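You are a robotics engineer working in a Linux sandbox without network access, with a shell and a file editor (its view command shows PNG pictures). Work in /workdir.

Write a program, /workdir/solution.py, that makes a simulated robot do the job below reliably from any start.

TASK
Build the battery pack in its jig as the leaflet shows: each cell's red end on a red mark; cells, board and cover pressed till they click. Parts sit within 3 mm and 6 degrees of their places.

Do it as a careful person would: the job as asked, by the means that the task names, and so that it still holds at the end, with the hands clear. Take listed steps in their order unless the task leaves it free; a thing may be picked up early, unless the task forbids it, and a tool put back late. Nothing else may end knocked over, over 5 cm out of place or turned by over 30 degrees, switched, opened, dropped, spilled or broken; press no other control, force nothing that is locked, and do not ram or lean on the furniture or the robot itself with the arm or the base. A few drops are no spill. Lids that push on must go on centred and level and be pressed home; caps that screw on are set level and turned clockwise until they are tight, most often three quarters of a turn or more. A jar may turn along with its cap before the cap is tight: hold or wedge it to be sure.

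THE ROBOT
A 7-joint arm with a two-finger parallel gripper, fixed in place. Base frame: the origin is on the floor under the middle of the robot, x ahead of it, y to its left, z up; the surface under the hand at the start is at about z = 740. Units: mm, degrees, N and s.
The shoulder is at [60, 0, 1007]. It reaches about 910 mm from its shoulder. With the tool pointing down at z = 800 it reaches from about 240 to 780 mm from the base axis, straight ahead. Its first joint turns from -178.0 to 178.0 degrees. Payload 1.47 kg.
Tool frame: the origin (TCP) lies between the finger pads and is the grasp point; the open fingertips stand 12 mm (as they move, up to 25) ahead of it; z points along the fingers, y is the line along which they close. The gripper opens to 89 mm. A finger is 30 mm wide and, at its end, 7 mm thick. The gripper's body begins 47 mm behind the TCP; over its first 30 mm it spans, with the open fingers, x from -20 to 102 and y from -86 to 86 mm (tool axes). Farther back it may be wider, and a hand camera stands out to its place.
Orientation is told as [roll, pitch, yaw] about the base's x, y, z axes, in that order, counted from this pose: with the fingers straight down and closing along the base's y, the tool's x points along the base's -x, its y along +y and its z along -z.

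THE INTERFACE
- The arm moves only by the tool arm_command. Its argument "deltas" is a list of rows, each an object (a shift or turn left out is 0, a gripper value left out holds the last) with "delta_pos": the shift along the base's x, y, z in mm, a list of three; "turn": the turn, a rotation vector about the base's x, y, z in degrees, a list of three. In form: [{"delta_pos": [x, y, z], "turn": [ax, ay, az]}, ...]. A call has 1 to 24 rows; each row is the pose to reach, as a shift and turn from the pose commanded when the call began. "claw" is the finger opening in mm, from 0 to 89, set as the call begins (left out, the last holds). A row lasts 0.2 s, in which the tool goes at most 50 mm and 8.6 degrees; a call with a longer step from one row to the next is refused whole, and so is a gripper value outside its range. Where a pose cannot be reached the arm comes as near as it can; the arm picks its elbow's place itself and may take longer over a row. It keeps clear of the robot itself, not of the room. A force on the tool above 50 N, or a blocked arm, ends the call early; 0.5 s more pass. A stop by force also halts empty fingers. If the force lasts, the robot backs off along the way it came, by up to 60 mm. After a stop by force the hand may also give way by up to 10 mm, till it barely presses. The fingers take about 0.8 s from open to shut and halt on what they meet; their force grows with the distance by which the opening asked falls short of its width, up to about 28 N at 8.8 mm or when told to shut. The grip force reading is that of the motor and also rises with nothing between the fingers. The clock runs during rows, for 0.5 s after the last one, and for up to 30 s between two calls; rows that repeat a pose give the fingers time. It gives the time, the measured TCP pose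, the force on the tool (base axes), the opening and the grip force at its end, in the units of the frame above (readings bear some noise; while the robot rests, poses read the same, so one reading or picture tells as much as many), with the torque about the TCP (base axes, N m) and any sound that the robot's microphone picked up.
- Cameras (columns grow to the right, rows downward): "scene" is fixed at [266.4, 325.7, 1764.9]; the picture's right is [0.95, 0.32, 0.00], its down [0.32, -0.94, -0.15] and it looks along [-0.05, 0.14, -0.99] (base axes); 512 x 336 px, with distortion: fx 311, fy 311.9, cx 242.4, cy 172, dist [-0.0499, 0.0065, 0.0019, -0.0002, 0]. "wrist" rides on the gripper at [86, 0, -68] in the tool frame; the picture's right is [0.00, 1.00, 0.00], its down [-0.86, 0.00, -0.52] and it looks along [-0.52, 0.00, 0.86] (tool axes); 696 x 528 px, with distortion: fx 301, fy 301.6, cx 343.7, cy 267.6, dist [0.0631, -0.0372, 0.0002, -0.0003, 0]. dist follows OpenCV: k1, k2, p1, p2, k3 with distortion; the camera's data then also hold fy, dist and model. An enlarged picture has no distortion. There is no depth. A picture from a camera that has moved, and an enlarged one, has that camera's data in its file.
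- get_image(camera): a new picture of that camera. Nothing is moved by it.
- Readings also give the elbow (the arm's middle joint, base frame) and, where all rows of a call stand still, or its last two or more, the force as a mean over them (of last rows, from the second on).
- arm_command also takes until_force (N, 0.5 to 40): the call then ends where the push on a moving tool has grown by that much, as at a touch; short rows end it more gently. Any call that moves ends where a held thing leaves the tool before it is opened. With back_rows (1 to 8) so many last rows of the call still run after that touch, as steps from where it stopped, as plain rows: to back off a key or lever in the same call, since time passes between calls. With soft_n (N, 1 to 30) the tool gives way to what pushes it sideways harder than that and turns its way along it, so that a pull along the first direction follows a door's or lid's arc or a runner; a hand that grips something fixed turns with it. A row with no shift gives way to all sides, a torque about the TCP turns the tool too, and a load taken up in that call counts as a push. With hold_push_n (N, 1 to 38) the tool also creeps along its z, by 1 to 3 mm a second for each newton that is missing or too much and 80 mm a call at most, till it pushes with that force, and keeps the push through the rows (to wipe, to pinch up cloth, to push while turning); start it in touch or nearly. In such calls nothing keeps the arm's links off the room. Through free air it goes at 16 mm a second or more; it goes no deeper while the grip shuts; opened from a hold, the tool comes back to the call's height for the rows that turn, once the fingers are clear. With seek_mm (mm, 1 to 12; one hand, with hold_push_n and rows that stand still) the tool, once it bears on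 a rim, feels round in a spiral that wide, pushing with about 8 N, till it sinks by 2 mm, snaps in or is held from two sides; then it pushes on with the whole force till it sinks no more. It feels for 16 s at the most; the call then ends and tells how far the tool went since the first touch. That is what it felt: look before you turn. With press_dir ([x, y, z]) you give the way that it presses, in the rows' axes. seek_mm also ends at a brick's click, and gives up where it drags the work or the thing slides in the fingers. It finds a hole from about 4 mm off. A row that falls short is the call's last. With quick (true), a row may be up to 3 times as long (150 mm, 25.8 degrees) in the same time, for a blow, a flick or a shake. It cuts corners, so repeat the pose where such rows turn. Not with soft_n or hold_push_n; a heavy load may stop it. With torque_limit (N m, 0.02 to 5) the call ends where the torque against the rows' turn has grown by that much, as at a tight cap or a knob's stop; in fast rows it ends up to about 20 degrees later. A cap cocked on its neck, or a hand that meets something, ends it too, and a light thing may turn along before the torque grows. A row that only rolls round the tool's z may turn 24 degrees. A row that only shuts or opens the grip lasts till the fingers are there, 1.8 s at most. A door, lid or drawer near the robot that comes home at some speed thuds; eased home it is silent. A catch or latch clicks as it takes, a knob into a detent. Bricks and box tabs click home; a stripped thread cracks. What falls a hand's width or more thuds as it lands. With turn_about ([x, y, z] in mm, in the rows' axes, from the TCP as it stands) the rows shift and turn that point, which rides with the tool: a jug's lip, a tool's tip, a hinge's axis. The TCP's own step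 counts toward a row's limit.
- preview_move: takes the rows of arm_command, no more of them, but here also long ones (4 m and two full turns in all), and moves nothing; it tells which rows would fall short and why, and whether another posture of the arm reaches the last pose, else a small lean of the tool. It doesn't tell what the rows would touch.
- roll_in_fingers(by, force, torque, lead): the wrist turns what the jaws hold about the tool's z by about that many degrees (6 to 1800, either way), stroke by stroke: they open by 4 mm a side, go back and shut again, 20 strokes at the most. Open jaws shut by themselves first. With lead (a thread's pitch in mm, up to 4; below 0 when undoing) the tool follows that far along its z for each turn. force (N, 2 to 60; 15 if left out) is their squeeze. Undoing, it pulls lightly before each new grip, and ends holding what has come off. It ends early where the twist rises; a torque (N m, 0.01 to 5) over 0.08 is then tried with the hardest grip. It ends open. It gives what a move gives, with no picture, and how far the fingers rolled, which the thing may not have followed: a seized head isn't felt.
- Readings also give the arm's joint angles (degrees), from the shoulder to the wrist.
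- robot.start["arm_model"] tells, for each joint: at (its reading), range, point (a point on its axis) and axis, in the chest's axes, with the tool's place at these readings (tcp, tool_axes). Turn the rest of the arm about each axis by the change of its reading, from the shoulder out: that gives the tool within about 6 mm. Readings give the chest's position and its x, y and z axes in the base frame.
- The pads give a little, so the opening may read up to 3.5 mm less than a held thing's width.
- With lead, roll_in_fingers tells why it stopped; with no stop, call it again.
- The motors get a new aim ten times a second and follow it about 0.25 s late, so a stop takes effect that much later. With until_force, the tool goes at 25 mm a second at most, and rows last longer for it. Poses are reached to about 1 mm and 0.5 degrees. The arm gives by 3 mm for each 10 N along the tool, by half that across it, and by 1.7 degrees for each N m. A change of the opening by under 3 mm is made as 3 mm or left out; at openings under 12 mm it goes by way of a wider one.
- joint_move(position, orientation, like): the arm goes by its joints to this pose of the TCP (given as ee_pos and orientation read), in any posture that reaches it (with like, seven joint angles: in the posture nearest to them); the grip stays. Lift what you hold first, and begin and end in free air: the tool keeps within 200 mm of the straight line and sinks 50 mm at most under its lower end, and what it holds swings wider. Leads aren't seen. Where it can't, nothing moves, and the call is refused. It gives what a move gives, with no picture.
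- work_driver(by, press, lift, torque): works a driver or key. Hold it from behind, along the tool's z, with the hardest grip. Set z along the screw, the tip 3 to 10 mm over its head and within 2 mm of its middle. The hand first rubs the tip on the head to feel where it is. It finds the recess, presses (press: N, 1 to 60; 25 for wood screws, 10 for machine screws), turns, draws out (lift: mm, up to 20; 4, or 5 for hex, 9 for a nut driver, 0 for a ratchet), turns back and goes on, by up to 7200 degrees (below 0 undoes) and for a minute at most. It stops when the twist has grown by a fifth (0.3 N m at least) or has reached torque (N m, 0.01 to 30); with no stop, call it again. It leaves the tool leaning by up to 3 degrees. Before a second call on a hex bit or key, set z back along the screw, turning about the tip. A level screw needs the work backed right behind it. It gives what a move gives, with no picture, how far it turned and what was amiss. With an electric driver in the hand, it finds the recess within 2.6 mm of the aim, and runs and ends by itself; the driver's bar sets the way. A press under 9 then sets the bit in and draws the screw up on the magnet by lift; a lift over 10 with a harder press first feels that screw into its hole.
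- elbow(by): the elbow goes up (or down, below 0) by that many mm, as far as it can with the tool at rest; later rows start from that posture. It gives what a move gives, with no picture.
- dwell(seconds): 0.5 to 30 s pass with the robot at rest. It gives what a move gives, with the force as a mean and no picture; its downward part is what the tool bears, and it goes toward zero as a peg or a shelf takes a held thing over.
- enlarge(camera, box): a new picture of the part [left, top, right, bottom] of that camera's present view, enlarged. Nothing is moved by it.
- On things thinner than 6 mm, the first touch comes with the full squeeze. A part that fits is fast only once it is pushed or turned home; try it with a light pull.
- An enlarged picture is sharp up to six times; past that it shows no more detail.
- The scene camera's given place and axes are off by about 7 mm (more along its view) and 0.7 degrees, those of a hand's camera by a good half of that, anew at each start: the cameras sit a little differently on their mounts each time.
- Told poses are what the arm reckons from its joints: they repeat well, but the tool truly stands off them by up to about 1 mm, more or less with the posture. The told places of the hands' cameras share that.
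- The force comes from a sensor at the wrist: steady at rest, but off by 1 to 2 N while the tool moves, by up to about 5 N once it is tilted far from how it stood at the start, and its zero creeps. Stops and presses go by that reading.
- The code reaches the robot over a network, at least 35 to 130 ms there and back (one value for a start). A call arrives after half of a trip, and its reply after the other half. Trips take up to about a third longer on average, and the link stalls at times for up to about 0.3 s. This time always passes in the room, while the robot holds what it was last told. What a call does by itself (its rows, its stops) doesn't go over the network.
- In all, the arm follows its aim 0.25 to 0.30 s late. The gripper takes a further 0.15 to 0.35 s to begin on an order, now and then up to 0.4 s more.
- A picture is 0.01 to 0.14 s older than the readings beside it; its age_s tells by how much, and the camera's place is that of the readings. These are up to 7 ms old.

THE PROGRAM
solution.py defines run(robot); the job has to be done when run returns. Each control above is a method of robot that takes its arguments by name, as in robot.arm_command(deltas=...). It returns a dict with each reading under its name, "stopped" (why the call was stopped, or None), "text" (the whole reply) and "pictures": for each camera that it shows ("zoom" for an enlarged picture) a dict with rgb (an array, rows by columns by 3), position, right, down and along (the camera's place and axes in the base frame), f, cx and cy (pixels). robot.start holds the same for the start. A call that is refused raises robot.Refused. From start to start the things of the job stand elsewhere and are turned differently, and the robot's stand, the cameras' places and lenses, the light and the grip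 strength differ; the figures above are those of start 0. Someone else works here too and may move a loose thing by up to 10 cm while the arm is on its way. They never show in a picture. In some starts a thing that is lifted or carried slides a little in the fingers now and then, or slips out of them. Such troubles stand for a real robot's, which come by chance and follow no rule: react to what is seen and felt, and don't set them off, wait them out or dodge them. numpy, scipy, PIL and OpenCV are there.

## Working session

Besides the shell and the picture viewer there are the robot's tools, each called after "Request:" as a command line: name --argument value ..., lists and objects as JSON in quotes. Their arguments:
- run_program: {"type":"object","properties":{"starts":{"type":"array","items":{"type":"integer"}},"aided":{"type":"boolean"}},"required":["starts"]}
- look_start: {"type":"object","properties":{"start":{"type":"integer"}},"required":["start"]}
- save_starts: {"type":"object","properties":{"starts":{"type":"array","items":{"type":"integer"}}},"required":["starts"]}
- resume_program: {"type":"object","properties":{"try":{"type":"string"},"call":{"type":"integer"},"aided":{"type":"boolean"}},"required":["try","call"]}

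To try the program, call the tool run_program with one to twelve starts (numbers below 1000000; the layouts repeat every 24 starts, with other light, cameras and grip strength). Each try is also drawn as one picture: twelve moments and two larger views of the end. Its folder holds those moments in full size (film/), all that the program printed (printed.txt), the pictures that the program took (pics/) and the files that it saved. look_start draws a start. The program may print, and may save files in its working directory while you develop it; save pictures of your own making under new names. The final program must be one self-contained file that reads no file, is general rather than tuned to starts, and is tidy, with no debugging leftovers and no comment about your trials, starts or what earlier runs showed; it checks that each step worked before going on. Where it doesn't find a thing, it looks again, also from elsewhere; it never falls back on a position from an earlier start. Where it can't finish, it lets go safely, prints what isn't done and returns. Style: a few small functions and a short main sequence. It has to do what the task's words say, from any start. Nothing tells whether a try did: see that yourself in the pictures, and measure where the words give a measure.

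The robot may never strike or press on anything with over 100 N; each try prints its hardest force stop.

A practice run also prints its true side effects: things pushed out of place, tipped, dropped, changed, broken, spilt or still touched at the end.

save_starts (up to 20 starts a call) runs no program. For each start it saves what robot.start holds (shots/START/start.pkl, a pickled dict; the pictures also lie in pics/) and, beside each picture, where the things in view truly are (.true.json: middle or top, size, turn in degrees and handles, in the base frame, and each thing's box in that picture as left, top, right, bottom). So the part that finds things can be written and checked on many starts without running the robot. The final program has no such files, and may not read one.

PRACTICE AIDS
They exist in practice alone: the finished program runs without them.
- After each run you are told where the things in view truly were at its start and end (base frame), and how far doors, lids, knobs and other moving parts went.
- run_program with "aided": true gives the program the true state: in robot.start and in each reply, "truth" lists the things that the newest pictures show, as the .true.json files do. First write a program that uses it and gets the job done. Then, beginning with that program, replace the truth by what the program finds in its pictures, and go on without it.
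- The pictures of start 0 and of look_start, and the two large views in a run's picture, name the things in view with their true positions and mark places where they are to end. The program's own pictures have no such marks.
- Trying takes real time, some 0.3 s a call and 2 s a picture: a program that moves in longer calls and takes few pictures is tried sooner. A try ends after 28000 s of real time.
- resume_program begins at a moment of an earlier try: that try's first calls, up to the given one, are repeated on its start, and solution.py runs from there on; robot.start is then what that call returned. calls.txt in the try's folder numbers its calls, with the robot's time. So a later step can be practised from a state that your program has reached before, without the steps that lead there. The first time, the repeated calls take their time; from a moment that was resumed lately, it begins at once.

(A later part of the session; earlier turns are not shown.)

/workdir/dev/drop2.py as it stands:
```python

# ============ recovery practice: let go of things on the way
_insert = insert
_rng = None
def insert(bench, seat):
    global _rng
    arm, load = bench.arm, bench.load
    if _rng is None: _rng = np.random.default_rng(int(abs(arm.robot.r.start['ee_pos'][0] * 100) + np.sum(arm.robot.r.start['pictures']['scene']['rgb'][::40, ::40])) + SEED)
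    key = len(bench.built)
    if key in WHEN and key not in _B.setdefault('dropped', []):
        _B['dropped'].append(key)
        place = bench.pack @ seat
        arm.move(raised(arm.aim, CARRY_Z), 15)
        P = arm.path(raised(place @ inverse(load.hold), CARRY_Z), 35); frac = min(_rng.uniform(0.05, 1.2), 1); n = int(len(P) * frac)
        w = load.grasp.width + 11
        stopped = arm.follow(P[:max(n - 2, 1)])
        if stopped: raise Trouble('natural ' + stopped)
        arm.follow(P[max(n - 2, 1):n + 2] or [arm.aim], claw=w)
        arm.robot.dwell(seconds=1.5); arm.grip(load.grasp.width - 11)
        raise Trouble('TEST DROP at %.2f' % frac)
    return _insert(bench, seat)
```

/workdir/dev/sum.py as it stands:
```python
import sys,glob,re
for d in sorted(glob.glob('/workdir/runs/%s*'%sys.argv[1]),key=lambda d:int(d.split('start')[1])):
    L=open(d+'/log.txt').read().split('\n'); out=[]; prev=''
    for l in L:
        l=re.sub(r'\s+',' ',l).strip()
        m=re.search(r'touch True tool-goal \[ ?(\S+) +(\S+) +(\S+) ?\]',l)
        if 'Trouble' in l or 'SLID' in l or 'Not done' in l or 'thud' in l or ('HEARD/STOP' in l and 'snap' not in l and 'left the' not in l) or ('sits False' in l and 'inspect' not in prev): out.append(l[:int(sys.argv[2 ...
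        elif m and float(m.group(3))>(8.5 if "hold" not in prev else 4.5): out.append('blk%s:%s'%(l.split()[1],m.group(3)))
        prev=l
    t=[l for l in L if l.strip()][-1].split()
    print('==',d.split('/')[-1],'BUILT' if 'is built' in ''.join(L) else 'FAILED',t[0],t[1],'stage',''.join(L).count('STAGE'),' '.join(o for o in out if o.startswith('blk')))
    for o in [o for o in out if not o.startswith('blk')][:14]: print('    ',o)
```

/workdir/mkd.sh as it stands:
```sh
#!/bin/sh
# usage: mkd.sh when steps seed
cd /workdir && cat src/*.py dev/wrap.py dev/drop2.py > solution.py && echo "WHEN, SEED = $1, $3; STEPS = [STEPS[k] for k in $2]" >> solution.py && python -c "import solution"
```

Request:
run_program --starts '[1,3,4,6,7,10,19,21,23,16,18,20]'

```text
start 1: the program ran to its end; ended at 520 s after 418 calls; force stops 0; side effects: none; picture: runs/059_start1/film.png
truly, at the start (base frame, mm): battery jig middle [568.0, 107.0, 749.0], turned -99.0 degrees; battery shell middle [430.0, 107.0, 756.0], turned -88.0 degrees; contact plate middle [589.0, -93.0, 753.0], turned -90.0 degrees; contact plate middle [589.0, -135.0, 753.0], turned -90.0 degrees; contact plate middle [589.0, -177.0, 753.0], turned -90.0 degrees; contact plate middle [588.0, -219.0, 753.0], turned -90.0 degrees; protection board middle [699.0, -316.0, 746.0], turned 4.0 degrees; battery cover middle [342.0, 104.0, 751.0], turned -88.0 degrees; lithium cell middle [310.0, -321.0, 749.0], turned 69.0 degrees; lithium cell middle [388.0, -336.0, 749.0], turned -136.0 degrees; lithium cell middle [380.0, -105.0, 753.0], turned 90.0 degrees; lithium cell middle [380.0, -205.0, 753.0], turned -90.0 degrees; lithium cell middle [432.0, -105.0, 753.0], turned -90.0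 degrees; lithium cell middle [270.0, -31.0, 749.0], turned 90.0 degrees; shell tray middle [386.0, 106.0, 743.0], turned -88.0 degrees; print key middle [667.0, 310.0, 831.0], slid to -0.0 (shut 0.0, open 2.0)
truly, at the end (base frame, mm): battery jig middle [568.0, 107.0, 749.0], turned -99.0 degrees; battery shell middle [568.0, 107.0, 764.0], turned -99.0 degrees; contact plate middle [564.0, 73.0, 763.0], turned -97.0 degrees; protection board middle [568.0, 107.0, 779.0], turned -99.0 degrees; battery cover middle [568.0, 107.0, 771.0], turned -99.0 degrees; lithium cell middle [585.0, 104.0, 764.0], turned -99.0 degrees; shell tray middle [386.0, 106.0, 743.0], turned -88.0 degrees; battery leaflet middle [830.0, 35.0, 873.0], turned -96.0 degrees; label printer middle [705.0, 338.0, 802.0], turned -90.0 degrees; plate tray middle [557.0, -156.0, 746.0], turned -90.0 degrees; cell tray middle [380.0, -155.0, 747.0], turned -90.0 degrees; laptop service cover middle [487.0, 500.0, 761.0], turned -94.0 degrees; label printer cord middle [923.0, 343.0, 768.0]
truly, parts that move: print key slides from 0 (shut) to 2 (open) mm: -0 at the start, -0 to -0 on the way, -0 at the end
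The battery pack is built.

start 3: the program ran to its end; ended at 607 s after 510 calls; force stops 0; side effects: none; picture: runs/059_start3/film.png
truly, at the start (base frame, mm): battery jig middle [5.0, 625.0, 749.0], turned 159.0 degrees; battery shell middle [-15.0, 474.0, 756.0], turned 0.0 degrees; contact plate middle [251.0, 660.0, 753.0], turned -4.0 degrees; contact plate middle [292.0, 658.0, 753.0], turned -4.0 degrees; protection board middle [435.0, 608.0, 746.0], turned 101.0 degrees; battery cover middle [-15.0, 386.0, 751.0], turned 0.0 degrees; lithium cell middle [428.0, 376.0, 749.0], turned -120.0 degrees; lithium cell middle [425.0, 435.0, 749.0], turned -127.0 degrees; lithium cell middle [205.0, 430.0, 753.0], turned 180.0 degrees; lithium cell middle [305.0, 430.0, 753.0], turned 0.0 degrees; lithium cell middle [128.0, 470.0, 749.0], turned -96.0 degrees; lithium cell middle [305.0, 482.0, 753.0], turned 180.0 degrees; shell tray middle [-15.0, 430.0, 743.0], turned 0.0 degrees; cell tray middle [255.0, 430.0, 747.0], turned 0.0 degrees
truly, at the end (base frame, mm): battery jig middle [5.0, 625.0, 749.0], turned 159.0 degrees; battery shell middle [5.0, 626.0, 764.0], turned -21.0 degrees; contact plate middle [37.0, 613.0, 763.0], turned -20.0 degrees; protection board middle [5.0, 626.0, 779.0], turned -21.0 degrees; battery cover middle [5.0, 626.0, 771.0], turned -21.0 degrees; lithium cell middle [11.0, 641.0, 764.0], turned -21.0 degrees; battery leaflet middle [72.0, 839.0, 873.0], turned -2.0 degrees; shell tray middle [-15.0, 430.0, 743.0], turned 0.0 degrees; label printer middle [-238.0, 755.0, 802.0], turned 0.0 degrees; plate tray middle [311.0, 624.0, 746.0], turned -4.0 degrees; cell tray middle [255.0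, 430.0, 747.0], turned 0.0 degrees; laptop service cover middle [-400.0, 537.0, 761.0], turned -4.0 degrees; label printer cord middle [-244.0, 973.0, 768.0]
truly, parts that move: print key slides from 0 (shut) to 2 (open) mm: -0 at the start, -0 to -0 on the way, -0 at the end
Trouble: a move was stopped: stopped in row 10: the held thing left the tool; the commanded pose is now the measured one
The battery pack is built.

start 4: the program ran to its end; ended at 586 s after 486 calls; force stops 0; side effects: none; picture: runs/059_start4/film.png
truly, at the start (base frame, mm): battery jig middle [46.0, 586.0, 749.0], turned -14.0 degrees; battery shell middle [35.0, 424.0, 756.0], turned 0.0 degrees; contact plate middle [363.0, 644.0, 753.0], turned -22.0 degrees; contact plate middle [402.0, 629.0, 753.0], turned -22.0 degrees; contact plate middle [441.0, 614.0, 753.0], turned -22.0 degrees; contact plate middle [481.0, 598.0, 753.0], turned -22.0 degrees; protection board middle [370.0, 518.0, 753.0], turned -47.0 degrees; battery cover middle [35.0, 336.0, 751.0], turned 0.0 degrees; lithium cell middle [173.0, 358.0, 749.0], turned 97.0 degrees; lithium cell middle [478.0, 316.0, 749.0], turned 151.0 degrees; lithium cell middle [318.0, 367.0, 753.0], turned 92.0 degrees; lithium cell middle [475.0, 389.0, 749.0], turned 177.0 degrees; lithium cell middle [255.0, 432.0, 753.0], turned 0.0 degrees; lithium cell middle [282.0, 306.0, 753.0], turned -176.0 degrees; shell tray middle [35.0, 380.0, 743.0], turned 0.0 degrees; cell tray middle [305.0, 380.0, 747.0], turned 0.0 degrees
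truly, at the end (base frame, mm): battery jig middle [46.0, 586.0, 749.0], turned -14.0 degrees; battery shell middle [46.0, 586.0, 764.0], turned -14.0 degrees; protection board middle [46.0, 586.0, 779.0], turned -14.0 degrees; battery cover middle [46.0, 586.0, 771.0], turned -14.0 degrees; lithium cell middle [50.0, 602.0, 764.0], turned -14.0 degrees; lithium cell middle [42.0, 570.0, 764.0], turned -14.0 degrees; shell tray middle [35.0, 380.0, 743.0], turned 0.0 degrees; battery leaflet middle [152.0, 827.0, 873.0], turned 0.0 degrees; label printer middle [-188.0, 705.0, 802.0], turned 0.0 degrees; cell tray middle [305.0, 380.0, 747.0], turned 0.0 degrees; plate tray middle [410.0, 590.0, 746.0], turned -21.0 degrees; laptop service cover middle [-350.0, 487.0, 761.0], turned -4.0 degrees; label printer cord middle [-194.0, 923.0, 768.0]; usb stick middle [-325.0, 838.0, 832.0], turned 0.0 degrees
truly, parts that move: print key slides from 0 (shut) to 2 (open) mm: -0 at the start, -0 to -0 on the way, -0 at the end
Trouble: a move was stopped: stopped in row 6: the held thing left the tool; the commanded pose is now the measured one
The battery pack is built.

start 6: the program ran to its end; ended at 510 s after 418 calls; force stops 0; side effects: none; picture: runs/059_start6/film.png
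truly, at the start (base frame, mm): battery jig middle [3.0, 598.0, 749.0], turned 167.0 degrees; battery shell middle [-30.0, 436.0, 756.0], turned 1.0 degrees; contact plate middle [299.0, 636.0, 753.0], turned -2.0 degrees; contact plate middle [341.0, 635.0, 753.0], turned -2.0 degrees; contact plate middle [383.0, 634.0, 753.0], turned -2.0 degrees; protection board middle [188.0, 497.0, 746.0], turned 0.0 degrees; battery cover middle [-29.0, 348.0, 751.0], turned 1.0 degrees; lithium cell middle [306.0, 433.0, 753.0], turned -126.0 degrees; lithium cell middle [209.0, 364.0, 753.0], turned -103.0 degrees; lithium cell middle [425.0, 289.0, 749.0], turned -178.0 degrees; lithium cell middle [433.0, 434.0, 749.0], turned -48.0 degrees; lithium cell middle [431.0, 361.0, 749.0], turned 9.0 degrees; lithium cell middle [278.0, 265.0, 749.0], turned -6.0 degrees; cell tray middle [255.0, 380.0, 747.0], turned 0.0 degrees
truly, at the end (base frame, mm): battery jig middle [3.0, 598.0, 749.0], turned 167.0 degrees; battery shell middle [3.0, 598.0, 764.0], turned -13.0 degrees; contact plate middle [37.0, 591.0, 763.0], turned -12.0 degrees; protection board middle [3.0, 598.0, 779.0], turned -13.0 degrees; battery cover middle [3.0, 598.0, 771.0], turned -13.0 degrees; lithium cell middle [7.0, 614.0, 764.0], turned -13.0 degrees; shell tray middle [-29.0, 392.0, 743.0], turned 1.0 degrees; battery leaflet middle [166.0, 806.0, 873.0], turned -2.0 degrees; label printer middle [-238.0, 705.0, 802.0], turned 0.0 degrees; plate tray middle [319.0, 602.0, 746.0], turned -1.0 degrees; cell tray middle [255.0, 380.0, 747.0], turned 0.0 degrees; label printer cord middle [-244.0, 923.0, 768.0]; laptop service cover middle [-400.0, 487.0, 761.0], turned -4.0 degrees; usb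 stick middle [-375.0, 838.0, 832.0], turned 0.0 degrees
truly, parts that move: print key slides from 0 (shut) to 2 (open) mm: -0 at the start, -0 to -0 on the way, -0 at the end
The battery pack is built.

start 7: the program ran to its end; ended at 560 s after 451 calls; force stops 0; side effects: none; picture: runs/059_start7/film.png
truly, at the start (base frame, mm): battery jig middle [465.0, 518.0, 749.0], turned 149.0 degrees; battery shell middle [325.0, 432.0, 756.0], turned -48.0 degrees; contact plate middle [622.0, 396.0, 753.0], turned -28.0 degrees; contact plate middle [659.0, 376.0, 753.0], turned -28.0 degrees; contact plate middle [696.0, 357.0, 753.0], turned -28.0 degrees; contact plate middle [733.0, 337.0, 753.0], turned -28.0 degrees; protection board middle [662.0, 265.0, 753.0], turned 153.0 degrees; battery cover middle [260.0, 373.0, 751.0], turned -48.0 degrees; lithium cell middle [294.0, 229.0, 749.0], turned 130.0 degrees; lithium cell middle [587.0, 130.0, 749.0], turned -135.0 degrees; lithium cell middle [444.0, 76.0, 749.0], turned 124.0 degrees; lithium cell middle [649.0, 109.0, 749.0], turned 142.0 degrees; lithium cell middle [576.0, 40.0, 749.0], turned -155.0 degrees; lithium cell middle [517.0, 194.0, 753.0], turned -45.0 degrees; cell tray middle [484.0, 195.0, 747.0], turned -45.0 degrees
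truly, at the end (base frame, mm): battery jig middle [465.0, 518.0, 749.0], turned 149.0 degrees; battery shell middle [465.0, 518.0, 764.0], turned -31.0 degrees; contact plate middle [495.0, 501.0, 763.0], turned -31.0 degrees; protection board middle [465.0, 518.0, 779.0], turned -31.0 degrees; battery cover middle [465.0, 518.0, 771.0], turned -31.0 degrees; lithium cell middle [457.0, 504.0, 764.0], turned -31.0 degrees; lithium cell middle [474.0, 532.0, 764.0], turned -31.0 degrees; shell tray middle [293.0, 402.0, 743.0], turned -48.0 degrees; battery leaflet middle [691.0, 645.0, 873.0], turned -40.0 degrees; label printer middle [365.0, 773.0, 802.0], turned -45.0 degrees; plate tray middle [663.0, 339.0, 746.0], turned -28.0 degrees; cell tray middle [484.0, 195.0, 747.0], turned -45.0 degrees; label printer cord middle [515.0, 931.0, 768.0]; laptop service cover middle [96.0, 733.0, 761.0], turned -49.0 degrees
truly, parts that move: print key slides from 0 (shut) to 2 (open) mm: -0 at the start, -0 to -0 on the way, -0 at the end
The battery pack is built.

start 10: the program ran to its end; ended at 547 s after 431 calls; force stops 0; side effects: none; picture: runs/059_start10/film.png
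truly, at the start (base frame, mm): battery jig middle [556.0, -129.0, 749.0], turned -78.0 degrees; battery shell middle [359.0, -66.0, 756.0], turned -89.0 degrees; contact plate middle [552.0, -341.0, 753.0], turned -91.0 degrees; contact plate middle [551.0, -383.0, 753.0], turned -91.0 degrees; contact plate middle [551.0, -425.0, 753.0], turned -91.0 degrees; contact plate middle [550.0, -467.0, 753.0], turned -91.0 degrees; protection board middle [636.0, -441.0, 746.0], turned -85.0 degrees; battery cover middle [271.0, -67.0, 751.0], turned -89.0 degrees; lithium cell middle [318.0, -408.0, 753.0], turned -178.0 degrees; lithium cell middle [320.0, -481.0, 749.0], turned -172.0 degrees; lithium cell middle [397.0, -526.0, 749.0], turned 171.0 degrees; lithium cell middle [484.0, -540.0, 749.0], turned 112.0 degrees; lithium cell middle [318.0, -286.0, 753.0], turned -51.0 degrees; lithium cell middle [386.0, -395.0, 753.0], turned 91.0 degrees; cell tray middle [334.0, -346.0, 747.0], turned -89.0 degrees
truly, at the end (base frame, mm): battery jig middle [556.0, -129.0, 749.0], turned -78.0 degrees; battery shell middle [556.0, -129.0, 764.0], turned -78.0 degrees; contact plate middle [564.0, -163.0, 763.0], turned -77.0 degrees; protection board middle [556.0, -129.0, 779.0], turned -78.0 degrees; battery cover middle [556.0, -129.0, 771.0], turned -78.0 degrees; lithium cell middle [573.0, -126.0, 764.0], turned -78.0 degrees; battery leaflet middle [784.0, -208.0, 873.0], turned -97.0 degrees; shell tray middle [315.0, -67.0, 743.0], turned -89.0 degrees; label printer middle [655.0, 138.0, 802.0], turned -90.0 degrees; plate tray middle [518.0, -403.0, 746.0], turned -91.0 degrees; cell tray middle [334.0, -346.0, 747.0], turned -89.0 degrees; label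 printer cord middle [873.0, 144.0, 768.0]
truly, parts that move: print key slides from 0 (shut) to 2 (open) mm: -0 at the start, -0 to -0 on the way, -0 at the end
The battery pack is built.

start 19: the program ran to its end; ended at 517 s after 442 calls; force stops 0; side effects: none; picture: runs/059_start19/film.png
truly, at the start (base frame, mm): battery jig middle [502.0, -38.0, 749.0], turned -94.0 degrees; battery shell middle [374.0, -35.0, 756.0], turned -90.0 degrees; contact plate middle [554.0, -292.0, 753.0], turned -90.0 degrees; contact plate middle [554.0, -334.0, 753.0], turned -90.0 degrees; contact plate middle [554.0, -376.0, 753.0], turned -90.0 degrees; contact plate middle [554.0, -418.0, 753.0], turned -90.0 degrees; protection board middle [451.0, -391.0, 753.0], turned -55.0 degrees; battery cover middle [286.0, -35.0, 751.0], turned -90.0 degrees; lithium cell middle [278.0, -255.0, 753.0], turned -90.0 degrees; lithium cell middle [316.0, -473.0, 749.0], turned 152.0 degrees; lithium cell middle [330.0, -255.0, 753.0], turned 90.0 degrees; lithium cell middle [218.0, -201.0, 749.0], turned -90.0 degrees; lithium cell middle [324.0, -187.0, 749.0], turned 179.0 degrees; lithium cell middle [484.0, -232.0, 749.0], turned 179.0 degrees; cell tray middle [330.0, -305.0, 747.0], turned -90.0 degrees; plate tray middle [522.0, -355.0, 746.0], turned -90.0 degrees
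truly, at the end (base frame, mm): battery jig middle [502.0, -38.0, 749.0], turned -94.0 degrees; battery shell middle [502.0, -39.0, 764.0], turned -94.0 degrees; contact plate middle [501.0, -73.0, 763.0], turned -93.0 degrees; protection board middle [502.0, -39.0, 779.0], turned -94.0 degrees; battery cover middle [502.0, -39.0, 771.0], turned -93.0 degrees; lithium cell middle [486.0, -38.0, 764.0], turned -94.0 degrees; shell tray middle [330.0, -35.0, 743.0], turned -90.0 degrees; print key middle [617.0, 160.0, 831.0], slid to -0.0 (shut 0.0, open 2.0); label printer middle [655.0, 188.0, 802.0], turned -90.0 degrees; battery leaflet middle [770.0, -169.0, 873.0], turned -85.0 degrees; cell tray middle [330.0, -305.0, 747.0], turned -90.0 degrees; plate tray middle [522.0, -355.0, 746.0], turned -90.0 degrees; computer power button middle [729.0, 265.0, 796.0], slid to -0.0 (shut 0.0, open 2.0); laptop service cover middle [437.0, 350.0, 761.0], turned -94.0 degrees; label printer cord middle [873.0, 193.0, 768.0]
truly, parts that move: print key slides from 0 (shut) to 2 (open) mm: -0 at the start, -0 to -0 on the way, -0 at the end; computer power button slides from 0 (shut) to 2 (open) mm: -0 at the start, -0 to -0 on the way, -0 at the end
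The battery pack is built.

start 21: the program ran to its end; ended at 619 s after 498 calls; force stops 0; side effects: none; picture: runs/059_start21/film.png
truly, at the start (base frame, mm): battery jig middle [37.0, 612.0, 749.0], turned -7.0 degrees; battery shell middle [-15.0, 474.0, 756.0], turned 0.0 degrees; contact plate middle [236.0, 669.0, 753.0], turned 3.0 degrees; contact plate middle [278.0, 671.0, 753.0], turned 3.0 degrees; contact plate middle [320.0, 673.0, 753.0], turned 3.0 degrees; contact plate middle [362.0, 675.0, 753.0], turned 3.0 degrees; protection board middle [417.0, 614.0, 751.0], turned 7.0 degrees; battery cover middle [-15.0, 386.0, 751.0], turned 0.0 degrees; lithium cell middle [-69.0, 330.0, 749.0], turned -5.0 degrees; lithium cell middle [423.0, 492.0, 749.0], turned -172.0 degrees; lithium cell middle [404.0, 432.0, 749.0], turned -33.0 degrees; lithium cell middle [416.0, 682.0, 749.0], turned 96.0 degrees; lithium cell middle [394.0, 336.0, 749.0], turned -60.0 degrees; lithium cell middle [254.0, 447.0, 753.0], turned 48.0 degrees; shell tray middle [-15.0, 430.0, 743.0], turned 0.0 degrees; cell tray middle [255.0, 430.0, 747.0], turned 0.0 degrees
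truly, at the end (base frame, mm): battery jig middle [37.0, 612.0, 749.0], turned -7.0 degrees; battery shell middle [37.0, 612.0, 764.0], turned -7.0 degrees; contact plate middle [71.0, 609.0, 763.0], turned -7.0 degrees; protection board middle [37.0, 612.0, 779.0], turned -7.0 degrees; battery cover middle [37.0, 612.0, 771.0], turned -7.0 degrees; lithium cell middle [39.0, 629.0, 764.0], turned -7.0 degrees; shell tray middle [-15.0, 430.0, 743.0], turned 0.0 degrees; battery leaflet middle [108.0, 895.0, 873.0], turned 4.0 degrees; plate tray middle [301.0, 640.0, 746.0], turned 3.0 degrees; cell tray middle [255.0, 430.0, 747.0], turned 0.0 degrees; label printer middle [-238.0, 755.0, 802.0], turned 0.0 degrees
truly, parts that move: print key slides from 0 (shut) to 2 (open) mm: -0 at the start, -0 to -0 on the way, -0 at the end
Trouble: the fingers did not shut on the cell
The battery pack is built.

start 23: the program ran to its end; ended at 508 s after 434 calls; force stops 0; side effects: none; picture: runs/059_start23/film.png
truly, at the start (base frame, mm): battery jig middle [346.0, 477.0, 749.0], turned -44.0 degrees; battery shell middle [254.0, 417.0, 756.0], turned -45.0 degrees; contact plate middle [563.0, 362.0, 753.0], turned -45.0 degrees; contact plate middle [592.0, 333.0, 753.0], turned -45.0 degrees; contact plate middle [622.0, 303.0, 753.0], turned -45.0 degrees; contact plate middle [652.0, 273.0, 753.0], turned -45.0 degrees; protection board middle [493.0, 386.0, 746.0], turned -142.0 degrees; battery cover middle [191.0, 354.0, 751.0], turned -45.0 degrees; lithium cell middle [344.0, 185.0, 753.0], turned -45.0 degrees; lithium cell middle [278.0, 236.0, 749.0], turned -152.0 degrees; lithium cell middle [381.0, 222.0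, 753.0], turned 135.0 degrees; lithium cell middle [451.0, 151.0, 753.0], turned -45.0 degrees; lithium cell middle [751.0, 320.0, 749.0], turned 4.0 degrees; lithium cell middle [621.0, 126.0, 749.0], turned 53.0 degrees; shell tray middle [223.0, 385.0, 743.0], turned -45.0 degrees; print key middle [288.0, 726.0, 831.0], slid to -0.0 (shut 0.0, open 2.0)
truly, at the end (base frame, mm): battery jig middle [346.0, 477.0, 749.0], turned -44.0 degrees; battery shell middle [346.0, 477.0, 764.0], turned -44.0 degrees; contact plate middle [371.0, 453.0, 763.0], turned -44.0 degrees; protection board middle [346.0, 477.0, 779.0], turned -44.0 degrees; battery cover middle [346.0, 477.0, 771.0], turned -44.0 degrees; lithium cell middle [335.0, 466.0, 764.0], turned -44.0 degrees; shell tray middle [223.0, 385.0, 743.0], turned -45.0 degrees; print key middle [288.0, 726.0, 831.0], slid to -0.0 (shut 0.0, open 2.0); label printer middle [295.0, 773.0, 802.0], turned -45.0 degrees; cell tray middle [416.0, 186.0, 747.0], turned -45.0 degrees; plate tray middle [584.0, 295.0, 746.0], turned -45.0 degrees; battery leaflet middle [653.0, 604.0, 873.0], turned -53.0 degrees; laptop service cover middle [26.0, 733.0, 761.0], turned -49.0 degrees
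truly, parts that move: print key slides from 0 (shut) to 2 (open) mm: -0 at the start, -0 to -0 on the way, -0 at the end
The battery pack is built.

start 16: the program ran to its end; ended at 680 s after 551 calls; force stops 0; side effects: none; picture: runs/059_start16/film.png
truly, at the start (base frame, mm): battery jig middle [113.0, 601.0, 749.0], turned -165.0 degrees; battery shell middle [30.0, 442.0, 756.0], turned 1.0 degrees; contact plate middle [292.0, 604.0, 753.0], turned 0.0 degrees; contact plate middle [334.0, 604.0, 753.0], turned 0.0 degrees; contact plate middle [376.0, 604.0, 753.0], turned 0.0 degrees; contact plate middle [418.0, 604.0, 753.0], turned 0.0 degrees; protection board middle [415.0, 509.0, 756.0], turned -22.0 degrees; battery cover middle [32.0, 354.0, 751.0], turned 1.0 degrees; lithium cell middle [355.0, 364.0, 753.0], turned 74.0 degrees; lithium cell middle [168.0, 408.0, 749.0], turned 87.0 degrees; lithium cell middle [465.0, 339.0, 749.0], turned -22.0 degrees; lithium cell middle [486.0, 425.0, 749.0], turned 66.0 degrees; lithium cell middle [255.0, 432.0, 753.0], turned 0.0 degrees; lithium cell middle [355.0, 432.0, 753.0], turned 180.0 degrees; cell tray middle [305.0, 380.0, 747.0], turned 0.0 degrees; shell tray middle [31.0, 398.0, 743.0], turned 1.0 degrees
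truly, at the end (base frame, mm): battery jig middle [113.0, 601.0, 749.0], turned -165.0 degrees; battery shell middle [113.0, 602.0, 764.0], turned 15.0 degrees; contact plate middle [147.0, 611.0, 763.0], turned 15.0 degrees; protection board middle [113.0, 602.0, 779.0], turned 15.0 degrees; battery cover middle [113.0, 602.0, 771.0], turned 15.0 degrees; lithium cell middle [118.0, 586.0, 764.0], turned 15.0 degrees; battery leaflet middle [236.0, 794.0, 873.0], turned 1.0 degrees; shell tray middle [31.0, 398.0, 743.0], turned 1.0 degrees; plate tray middle [354.0, 571.0, 746.0], turned 0.0 degrees; print key middle [-160.0, 667.0, 831.0], slid to -0.0 (shut 0.0, open 2.0); cell tray middle [305.0, 380.0, 747.0], turned 0.0 degrees; label printer middle [-188.0, 705.0, 802.0], turned 0.0 degrees
truly, parts that move: print key slides from 0 (shut) to 2 (open) mm: -0 at the start, -0 to -0 on the way, -0 at the end
Trouble: a move was stopped: stopped in row 6: the held thing left the tool; the commanded pose is now the measured one
Trouble: a move was stopped: stopped in row 5: the held thing left the tool; the commanded pose is now the measured one
Trouble: a move was stopped: stopped in row 5: the held thing left the tool; the commanded pose is now the measured one
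The battery pack is built.

start 18: the program ran to its end; ended at 589 s after 503 calls; force stops 0; side effects: none; picture: runs/059_start18/film.png
truly, at the start (base frame, mm): battery jig middle [495.0, 40.0, 749.0], turned -90.0 degrees; battery shell middle [374.0, 121.0, 756.0], turned -89.0 degrees; contact plate middle [566.0, -155.0, 753.0], turned -94.0 degrees; contact plate middle [563.0, -197.0, 753.0], turned -94.0 degrees; contact plate middle [560.0, -239.0, 753.0], turned -94.0 degrees; contact plate middle [557.0, -281.0, 753.0], turned -94.0 degrees; protection board middle [493.0, -347.0, 746.0], turned -1.0 degrees; battery cover middle [286.0, 119.0, 751.0], turned -89.0 degrees; lithium cell middle [646.0, -359.0, 749.0], turned -15.0 degrees; lithium cell middle [371.0, -308.0, 749.0], turned 73.0 degrees; lithium cell middle [275.0, -328.0, 749.0], turned 160.0 degrees; lithium cell middle [396.0, -96.0, 753.0], turned -90.0 degrees; lithium cell middle [334.0, -193.0, 753.0], turned -17.0 degrees; plate tray middle [530.0, -216.0, 746.0], turned -94.0 degrees; cell tray middle [344.0, -146.0, 747.0], turned -90.0 degrees; battery leaflet middle [767.0, 12.0, 873.0], turned -77.0 degrees
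truly, at the end (base frame, mm): battery jig middle [495.0, 40.0, 749.0], turned -90.0 degrees; battery shell middle [495.0, 40.0, 764.0], turned -90.0 degrees; contact plate middle [496.0, 5.0, 763.0], turned -89.0 degrees; protection board middle [495.0, 40.0, 779.0], turned -90.0 degrees; battery cover middle [495.0, 40.0, 771.0], turned -90.0 degrees; lithium cell middle [512.0, 40.0, 764.0], turned -90.0 degrees; shell tray middle [330.0, 120.0, 743.0], turned -89.0 degrees; cell tray middle [344.0, -146.0, 747.0], turned -90.0 degrees; battery leaflet middle [767.0, 12.0, 873.0], turned -77.0 degrees; plate tray middle [529.0, -215.0, 746.0], turned -94.0 degrees; print key middle [617.0, 310.0, 831.0], slid to -0.0 (shut 0.0, open 2.0); label printer middle [655.0, 338.0, 802.0], turned -90.0 degrees; computer power button middle [729.0, 415.0, 796.0], slid to -0.0 (shut 0.0, open 2.0)
truly, parts that move: print key slides from 0 (shut) to 2 (open) mm: -0 at the start, -0 to -0 on the way, -0 at the end; computer power button slides from 0 (shut) to 2 (open) mm: -0 at the start, -0 to -0 on the way, -0 at the end
Trouble: a move was stopped: stopped in row 5: the held thing left the tool; the commanded pose is now the measured one
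The battery pack is built.

start 20: the program ran to its end; ended at 1024 s after 857 calls; force stops 2, the hardest at 50 N; side effects: none; picture: runs/059_start20/film.png
truly, at the start (base frame, mm): battery jig middle [60.0, 545.0, 749.0], turned 0.0 degrees; battery shell middle [-16.0, 404.0, 756.0], turned -2.0 degrees; contact plate middle [267.0, 668.0, 753.0], turned -11.0 degrees; contact plate middle [308.0, 660.0, 753.0], turned -11.0 degrees; contact plate middle [349.0, 652.0, 753.0], turned -11.0 degrees; contact plate middle [391.0, 643.0, 753.0], turned -11.0 degrees; protection board middle [421.0, 408.0, 746.0], turned -36.0 degrees; battery cover middle [-19.0, 316.0, 751.0], turned -2.0 degrees; lithium cell middle [213.0, 380.0, 753.0], turned 179.0 degrees; lithium cell middle [384.0, 310.0, 749.0], turned -102.0 degrees; lithium cell middle [131.0, 677.0, 749.0], turned 137.0 degrees; lithium cell middle [459.0, 619.0, 749.0], turned -101.0 degrees; lithium cell middle [196.0, 267.0, 749.0], turned -176.0 degrees; lithium cell middle [11.0, 650.0, 749.0], turned -58.0 degrees; cell tray middle [255.0, 380.0, 747.0], turned 0.0 degrees; shell tray middle [-18.0, 360.0, 743.0], turned -2.0 degrees
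truly, at the end (base frame, mm): battery jig middle [60.0, 545.0, 749.0], turned 0.0 degrees; battery shell middle [60.0, 545.0, 764.0], turned 0.0 degrees; contact plate middle [95.0, 546.0, 763.0], turned 2.0 degrees; protection board middle [60.0, 545.0, 779.0], turned 0.0 degrees; battery cover middle [60.0, 545.0, 771.0], turned 0.0 degrees; lithium cell middle [60.0, 562.0, 764.0], turned 0.0 degrees; shell tray middle [-18.0, 360.0, 743.0], turned -2.0 degrees; cell tray middle [255.0, 380.0, 747.0], turned 0.0 degrees; battery leaflet middle [110.0, 841.0, 873.0], turned 2.0 degrees; plate tray middle [323.0, 628.0, 746.0], turned -13.0 degrees; label printer middle [-238.0, 705.0, 802.0], turned 0.0 degrees
truly, parts that move: print key slides from 0 (shut) to 2 (open) mm: -0 at the start, -0 to -0 on the way, -0 at the end
Trouble: a move was stopped: stopped in row 1: the held thing left the tool; the commanded pose is now the measured one
Trouble: a move was stopped: stopped in row 5: the held thing left the tool; the commanded pose is now the measured one
Trouble: the contact plate is not where it was seen
Trouble: a move was stopped: stopped in row 5: the held thing left the tool; the commanded pose is now the measured one
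Trouble: the fingers did not shut on the fallen plate
Trouble: a move was stopped: stopped in row 5: the held thing left the tool; the commanded pose is now the measured one
Trouble: the fingers did not shut on the cell
Trouble: a move was stopped: stopped in row 3: the held thing left the tool; the commanded pose is now the measured one
The battery pack is built.
```

```bash
cd /workdir && rm -rf src_059 && cp -r src src_059 && grep -B4 -A2 "passed its limit" runs/059_start20/log.txt | cut -c1-210; echo; grep -B4 "did not shut" runs/059_start21/log.txt | cut -c1-200; python dev/sum.py 059 | tail -30
```

```text
  821 #690   took cell w 18.1 cost 3.6 direct [-11.    0.   24.6   0.  -16.    0. ] dev [ 0.1  0.  -0.1] room 35 stretch 443 F [0.3 0.2 0.1] J[83, 30, -38, 117, 12, 53, -39] el 78
  826 #694   hold cell share 0.88 [-0.6 -0.2  0.2  0.   0.7 -0.2] w 18.1 
  831 #696   touch False tool-goal [ 0.1 -0.2  0.1] z 791.6 F [ 0.2  0.3 -0.6]
  837 #700   touch True tool-goal [0.2 0.1 6.2] z 797.2 F [0.3 0.2 0.8]
  839 #702    HEARD/STOP None stopped in row 6: the force on the tool passed its limit at 50 N (the readings are from after the stop); the commanded pose is now the measured one [0.5 0.1 1. ] [97.2, 25.1, -7.6,
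  841 #703    HEARD/STOP snap None [ 0.3 -4.6 16. ] [96.9, 25.4, -7.3, 113.5, 4.8, 40.9, -93.2]
  846 #709 sits True cell share 0.63 [ 0.1  0.1  0.1 -0.  -0.2 -0.3]
--
  926 #775   took cell w 18.1 cost 0.0 direct [  0.    0.   21.5   0.    0.  180. ] dev [ 0.4  0.  -0.2] room 66 stretch 327 F [0.8 0.2 0.1] J[73, 10, 24, 143, -9, 28, 98] el -22
  929 #779   hold cell share 0.90 [-0.1  0.1  0.4 -0.   0.1  0. ] w 18.1 
  933 #781   touch False tool-goal [ 0.  -0.   0.1] z 788.3 F [ 0.6  0.1 -0.4]
  940 #785   touch True tool-goal [0.3 0.7 6.2] z 797.2 F [0.8 0.2 0.8]
  942 #787    HEARD/STOP None stopped in row 3: the force on the tool passed its limit at 50 N (the readings are from after the stop); the commanded pose is now the measured one [1.  0.2 0.2] [66.3, 26.8, 17.4,
  943 #788    HEARD/STOP snap None [ 0.  -6.  15.1] [66.4, 27.0, 17.4, 112.3, -11.8, 42.0, 90.3]
  948 #794 sits True cell share 0.82 [-0.7  0.6  0.1 -0.   0.3  0.3]

  346 #291    HEARD/STOP snap None [ 1.7 -2.1 11.4] [78.4, 41.8, 25.7, 90.7, -21.4, 52.3, -61.8]
  351 #297 sits True cell share 0.73 [ 0.2  0.3  0.1 -0.  -0.3 -0.1]
  355 #301   inspect play [0.49, -0.35, 0.02] share 0.92 J[83, 34, 12, 88, -8, 59, 14] el -22
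  364 #308   locate cell share 0.92 [-78.7 384.6   9.   -0.   -0.   95.8] moved [-1.1 -3.2 -1.9  0.   2.3 -0.4]
  370 #312 >>> Trouble: the fingers did not shut on the cell
== 059_start16 BUILT 679 #551 stage 1 
     56 #53 >>> Trouble: a move was stopped: stopped in row 6: the held thing left the tool; the commanded pose is now the measured one
     86 #77 sits False shell share 0.07 [-0.5 -0.3 -0. 0. 0.9 -1.5]
     331 #286 >>> Trouble: a move was stopped: stopped in row 5: the held thing left the tool; the commanded pose is now the measured o
     359 #311 sits False cell share 0.00 [ 0. 0. 0. -0. -0. -0.]
     469 #388 >>> Trouble: a move was stopped: stopped in row 5: the held thing left the tool; the commanded pose is now the measured o
     499 #412 sits False cell share 0.00 [ 0. 0. 0. -0. 0. -0.]
== 059_start18 BUILT 589 #503 stage 3 
     470 #403 >>> Trouble: a move was stopped: stopped in row 5: the held thing left the tool; the commanded pose is now the measured o
     495 #427 sits False board share 0.06 [-0.3 2.5 0. -0. 0.2 -0. ]
== 059_start19 BUILT 517 #442 stage 1 blk#56:6.2
== 059_start20 BUILT 1024 #857 stage 2 
     134 #131 >>> Trouble: a move was stopped: stopped in row 1: the held thing left the tool; the commanded pose is now the measured o
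     160 #155 sits False contact plate share 0.00 [ 0. 0. 0. 0. -0. 0.]
     171 #167 >>> Trouble: a move was stopped: stopped in row 5: the held thing left the tool; the commanded pose is now the measured o
     200 #191 sits False contact plate share 0.00 [ 0. 0. -0. 0. -0. 0.]
     203 #197 >>> Trouble: the contact plate is not where it was seen
     230 #222 sits False contact plate share 0.00 [-0. -0. 0. 0. -0. -0.]
     299 #271 HEARD/STOP thud, thud stopped in row 5: the held thing left the tool; the commanded pose is now the measured one [-0.1 -0
     300 #271 >>> Trouble: a move was stopped: stopped in row 5: the held thing left the tool; the commanded pose is now the measured o
     324 #295 sits False contact plate share 0.00 [ 0. -0. 0. 0. 0. 0.]
     406 #353 >>> Trouble: the fingers did not shut on the fallen plate
     586 #495 >>> Trouble: a move was stopped: stopped in row 5: the held thing left the tool; the commanded pose is now the measured o
     615 #520 sits False cell share 0.00 [ 0. 0. 0. -0. 0. -0.]
     662 #561 >>> Trouble: the fingers did not shut on the cell
     839 #702 HEARD/STOP None stopped in row 6: the force on the tool passed its limit at 50 N (the readings are from after the stop); 
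== 059_start21 BUILT 619 #498 stage 2 
     370 #312 >>> Trouble: the fingers did not shut on the cell
     403 #337 sits False cell share 0.00 [ 0. 0. 0. -0. -0. -0.]
== 059_start23 BUILT 508 #434 stage 1 
```

```bash
cd /workdir && ./mkd.sh "(0,7,10,11,12)" "range(13)" 5 && tail -1 solution.py
```

```text
WHEN, SEED = (0,7,10,11,12), 5; STEPS = [STEPS[k] for k in range(13)]
```

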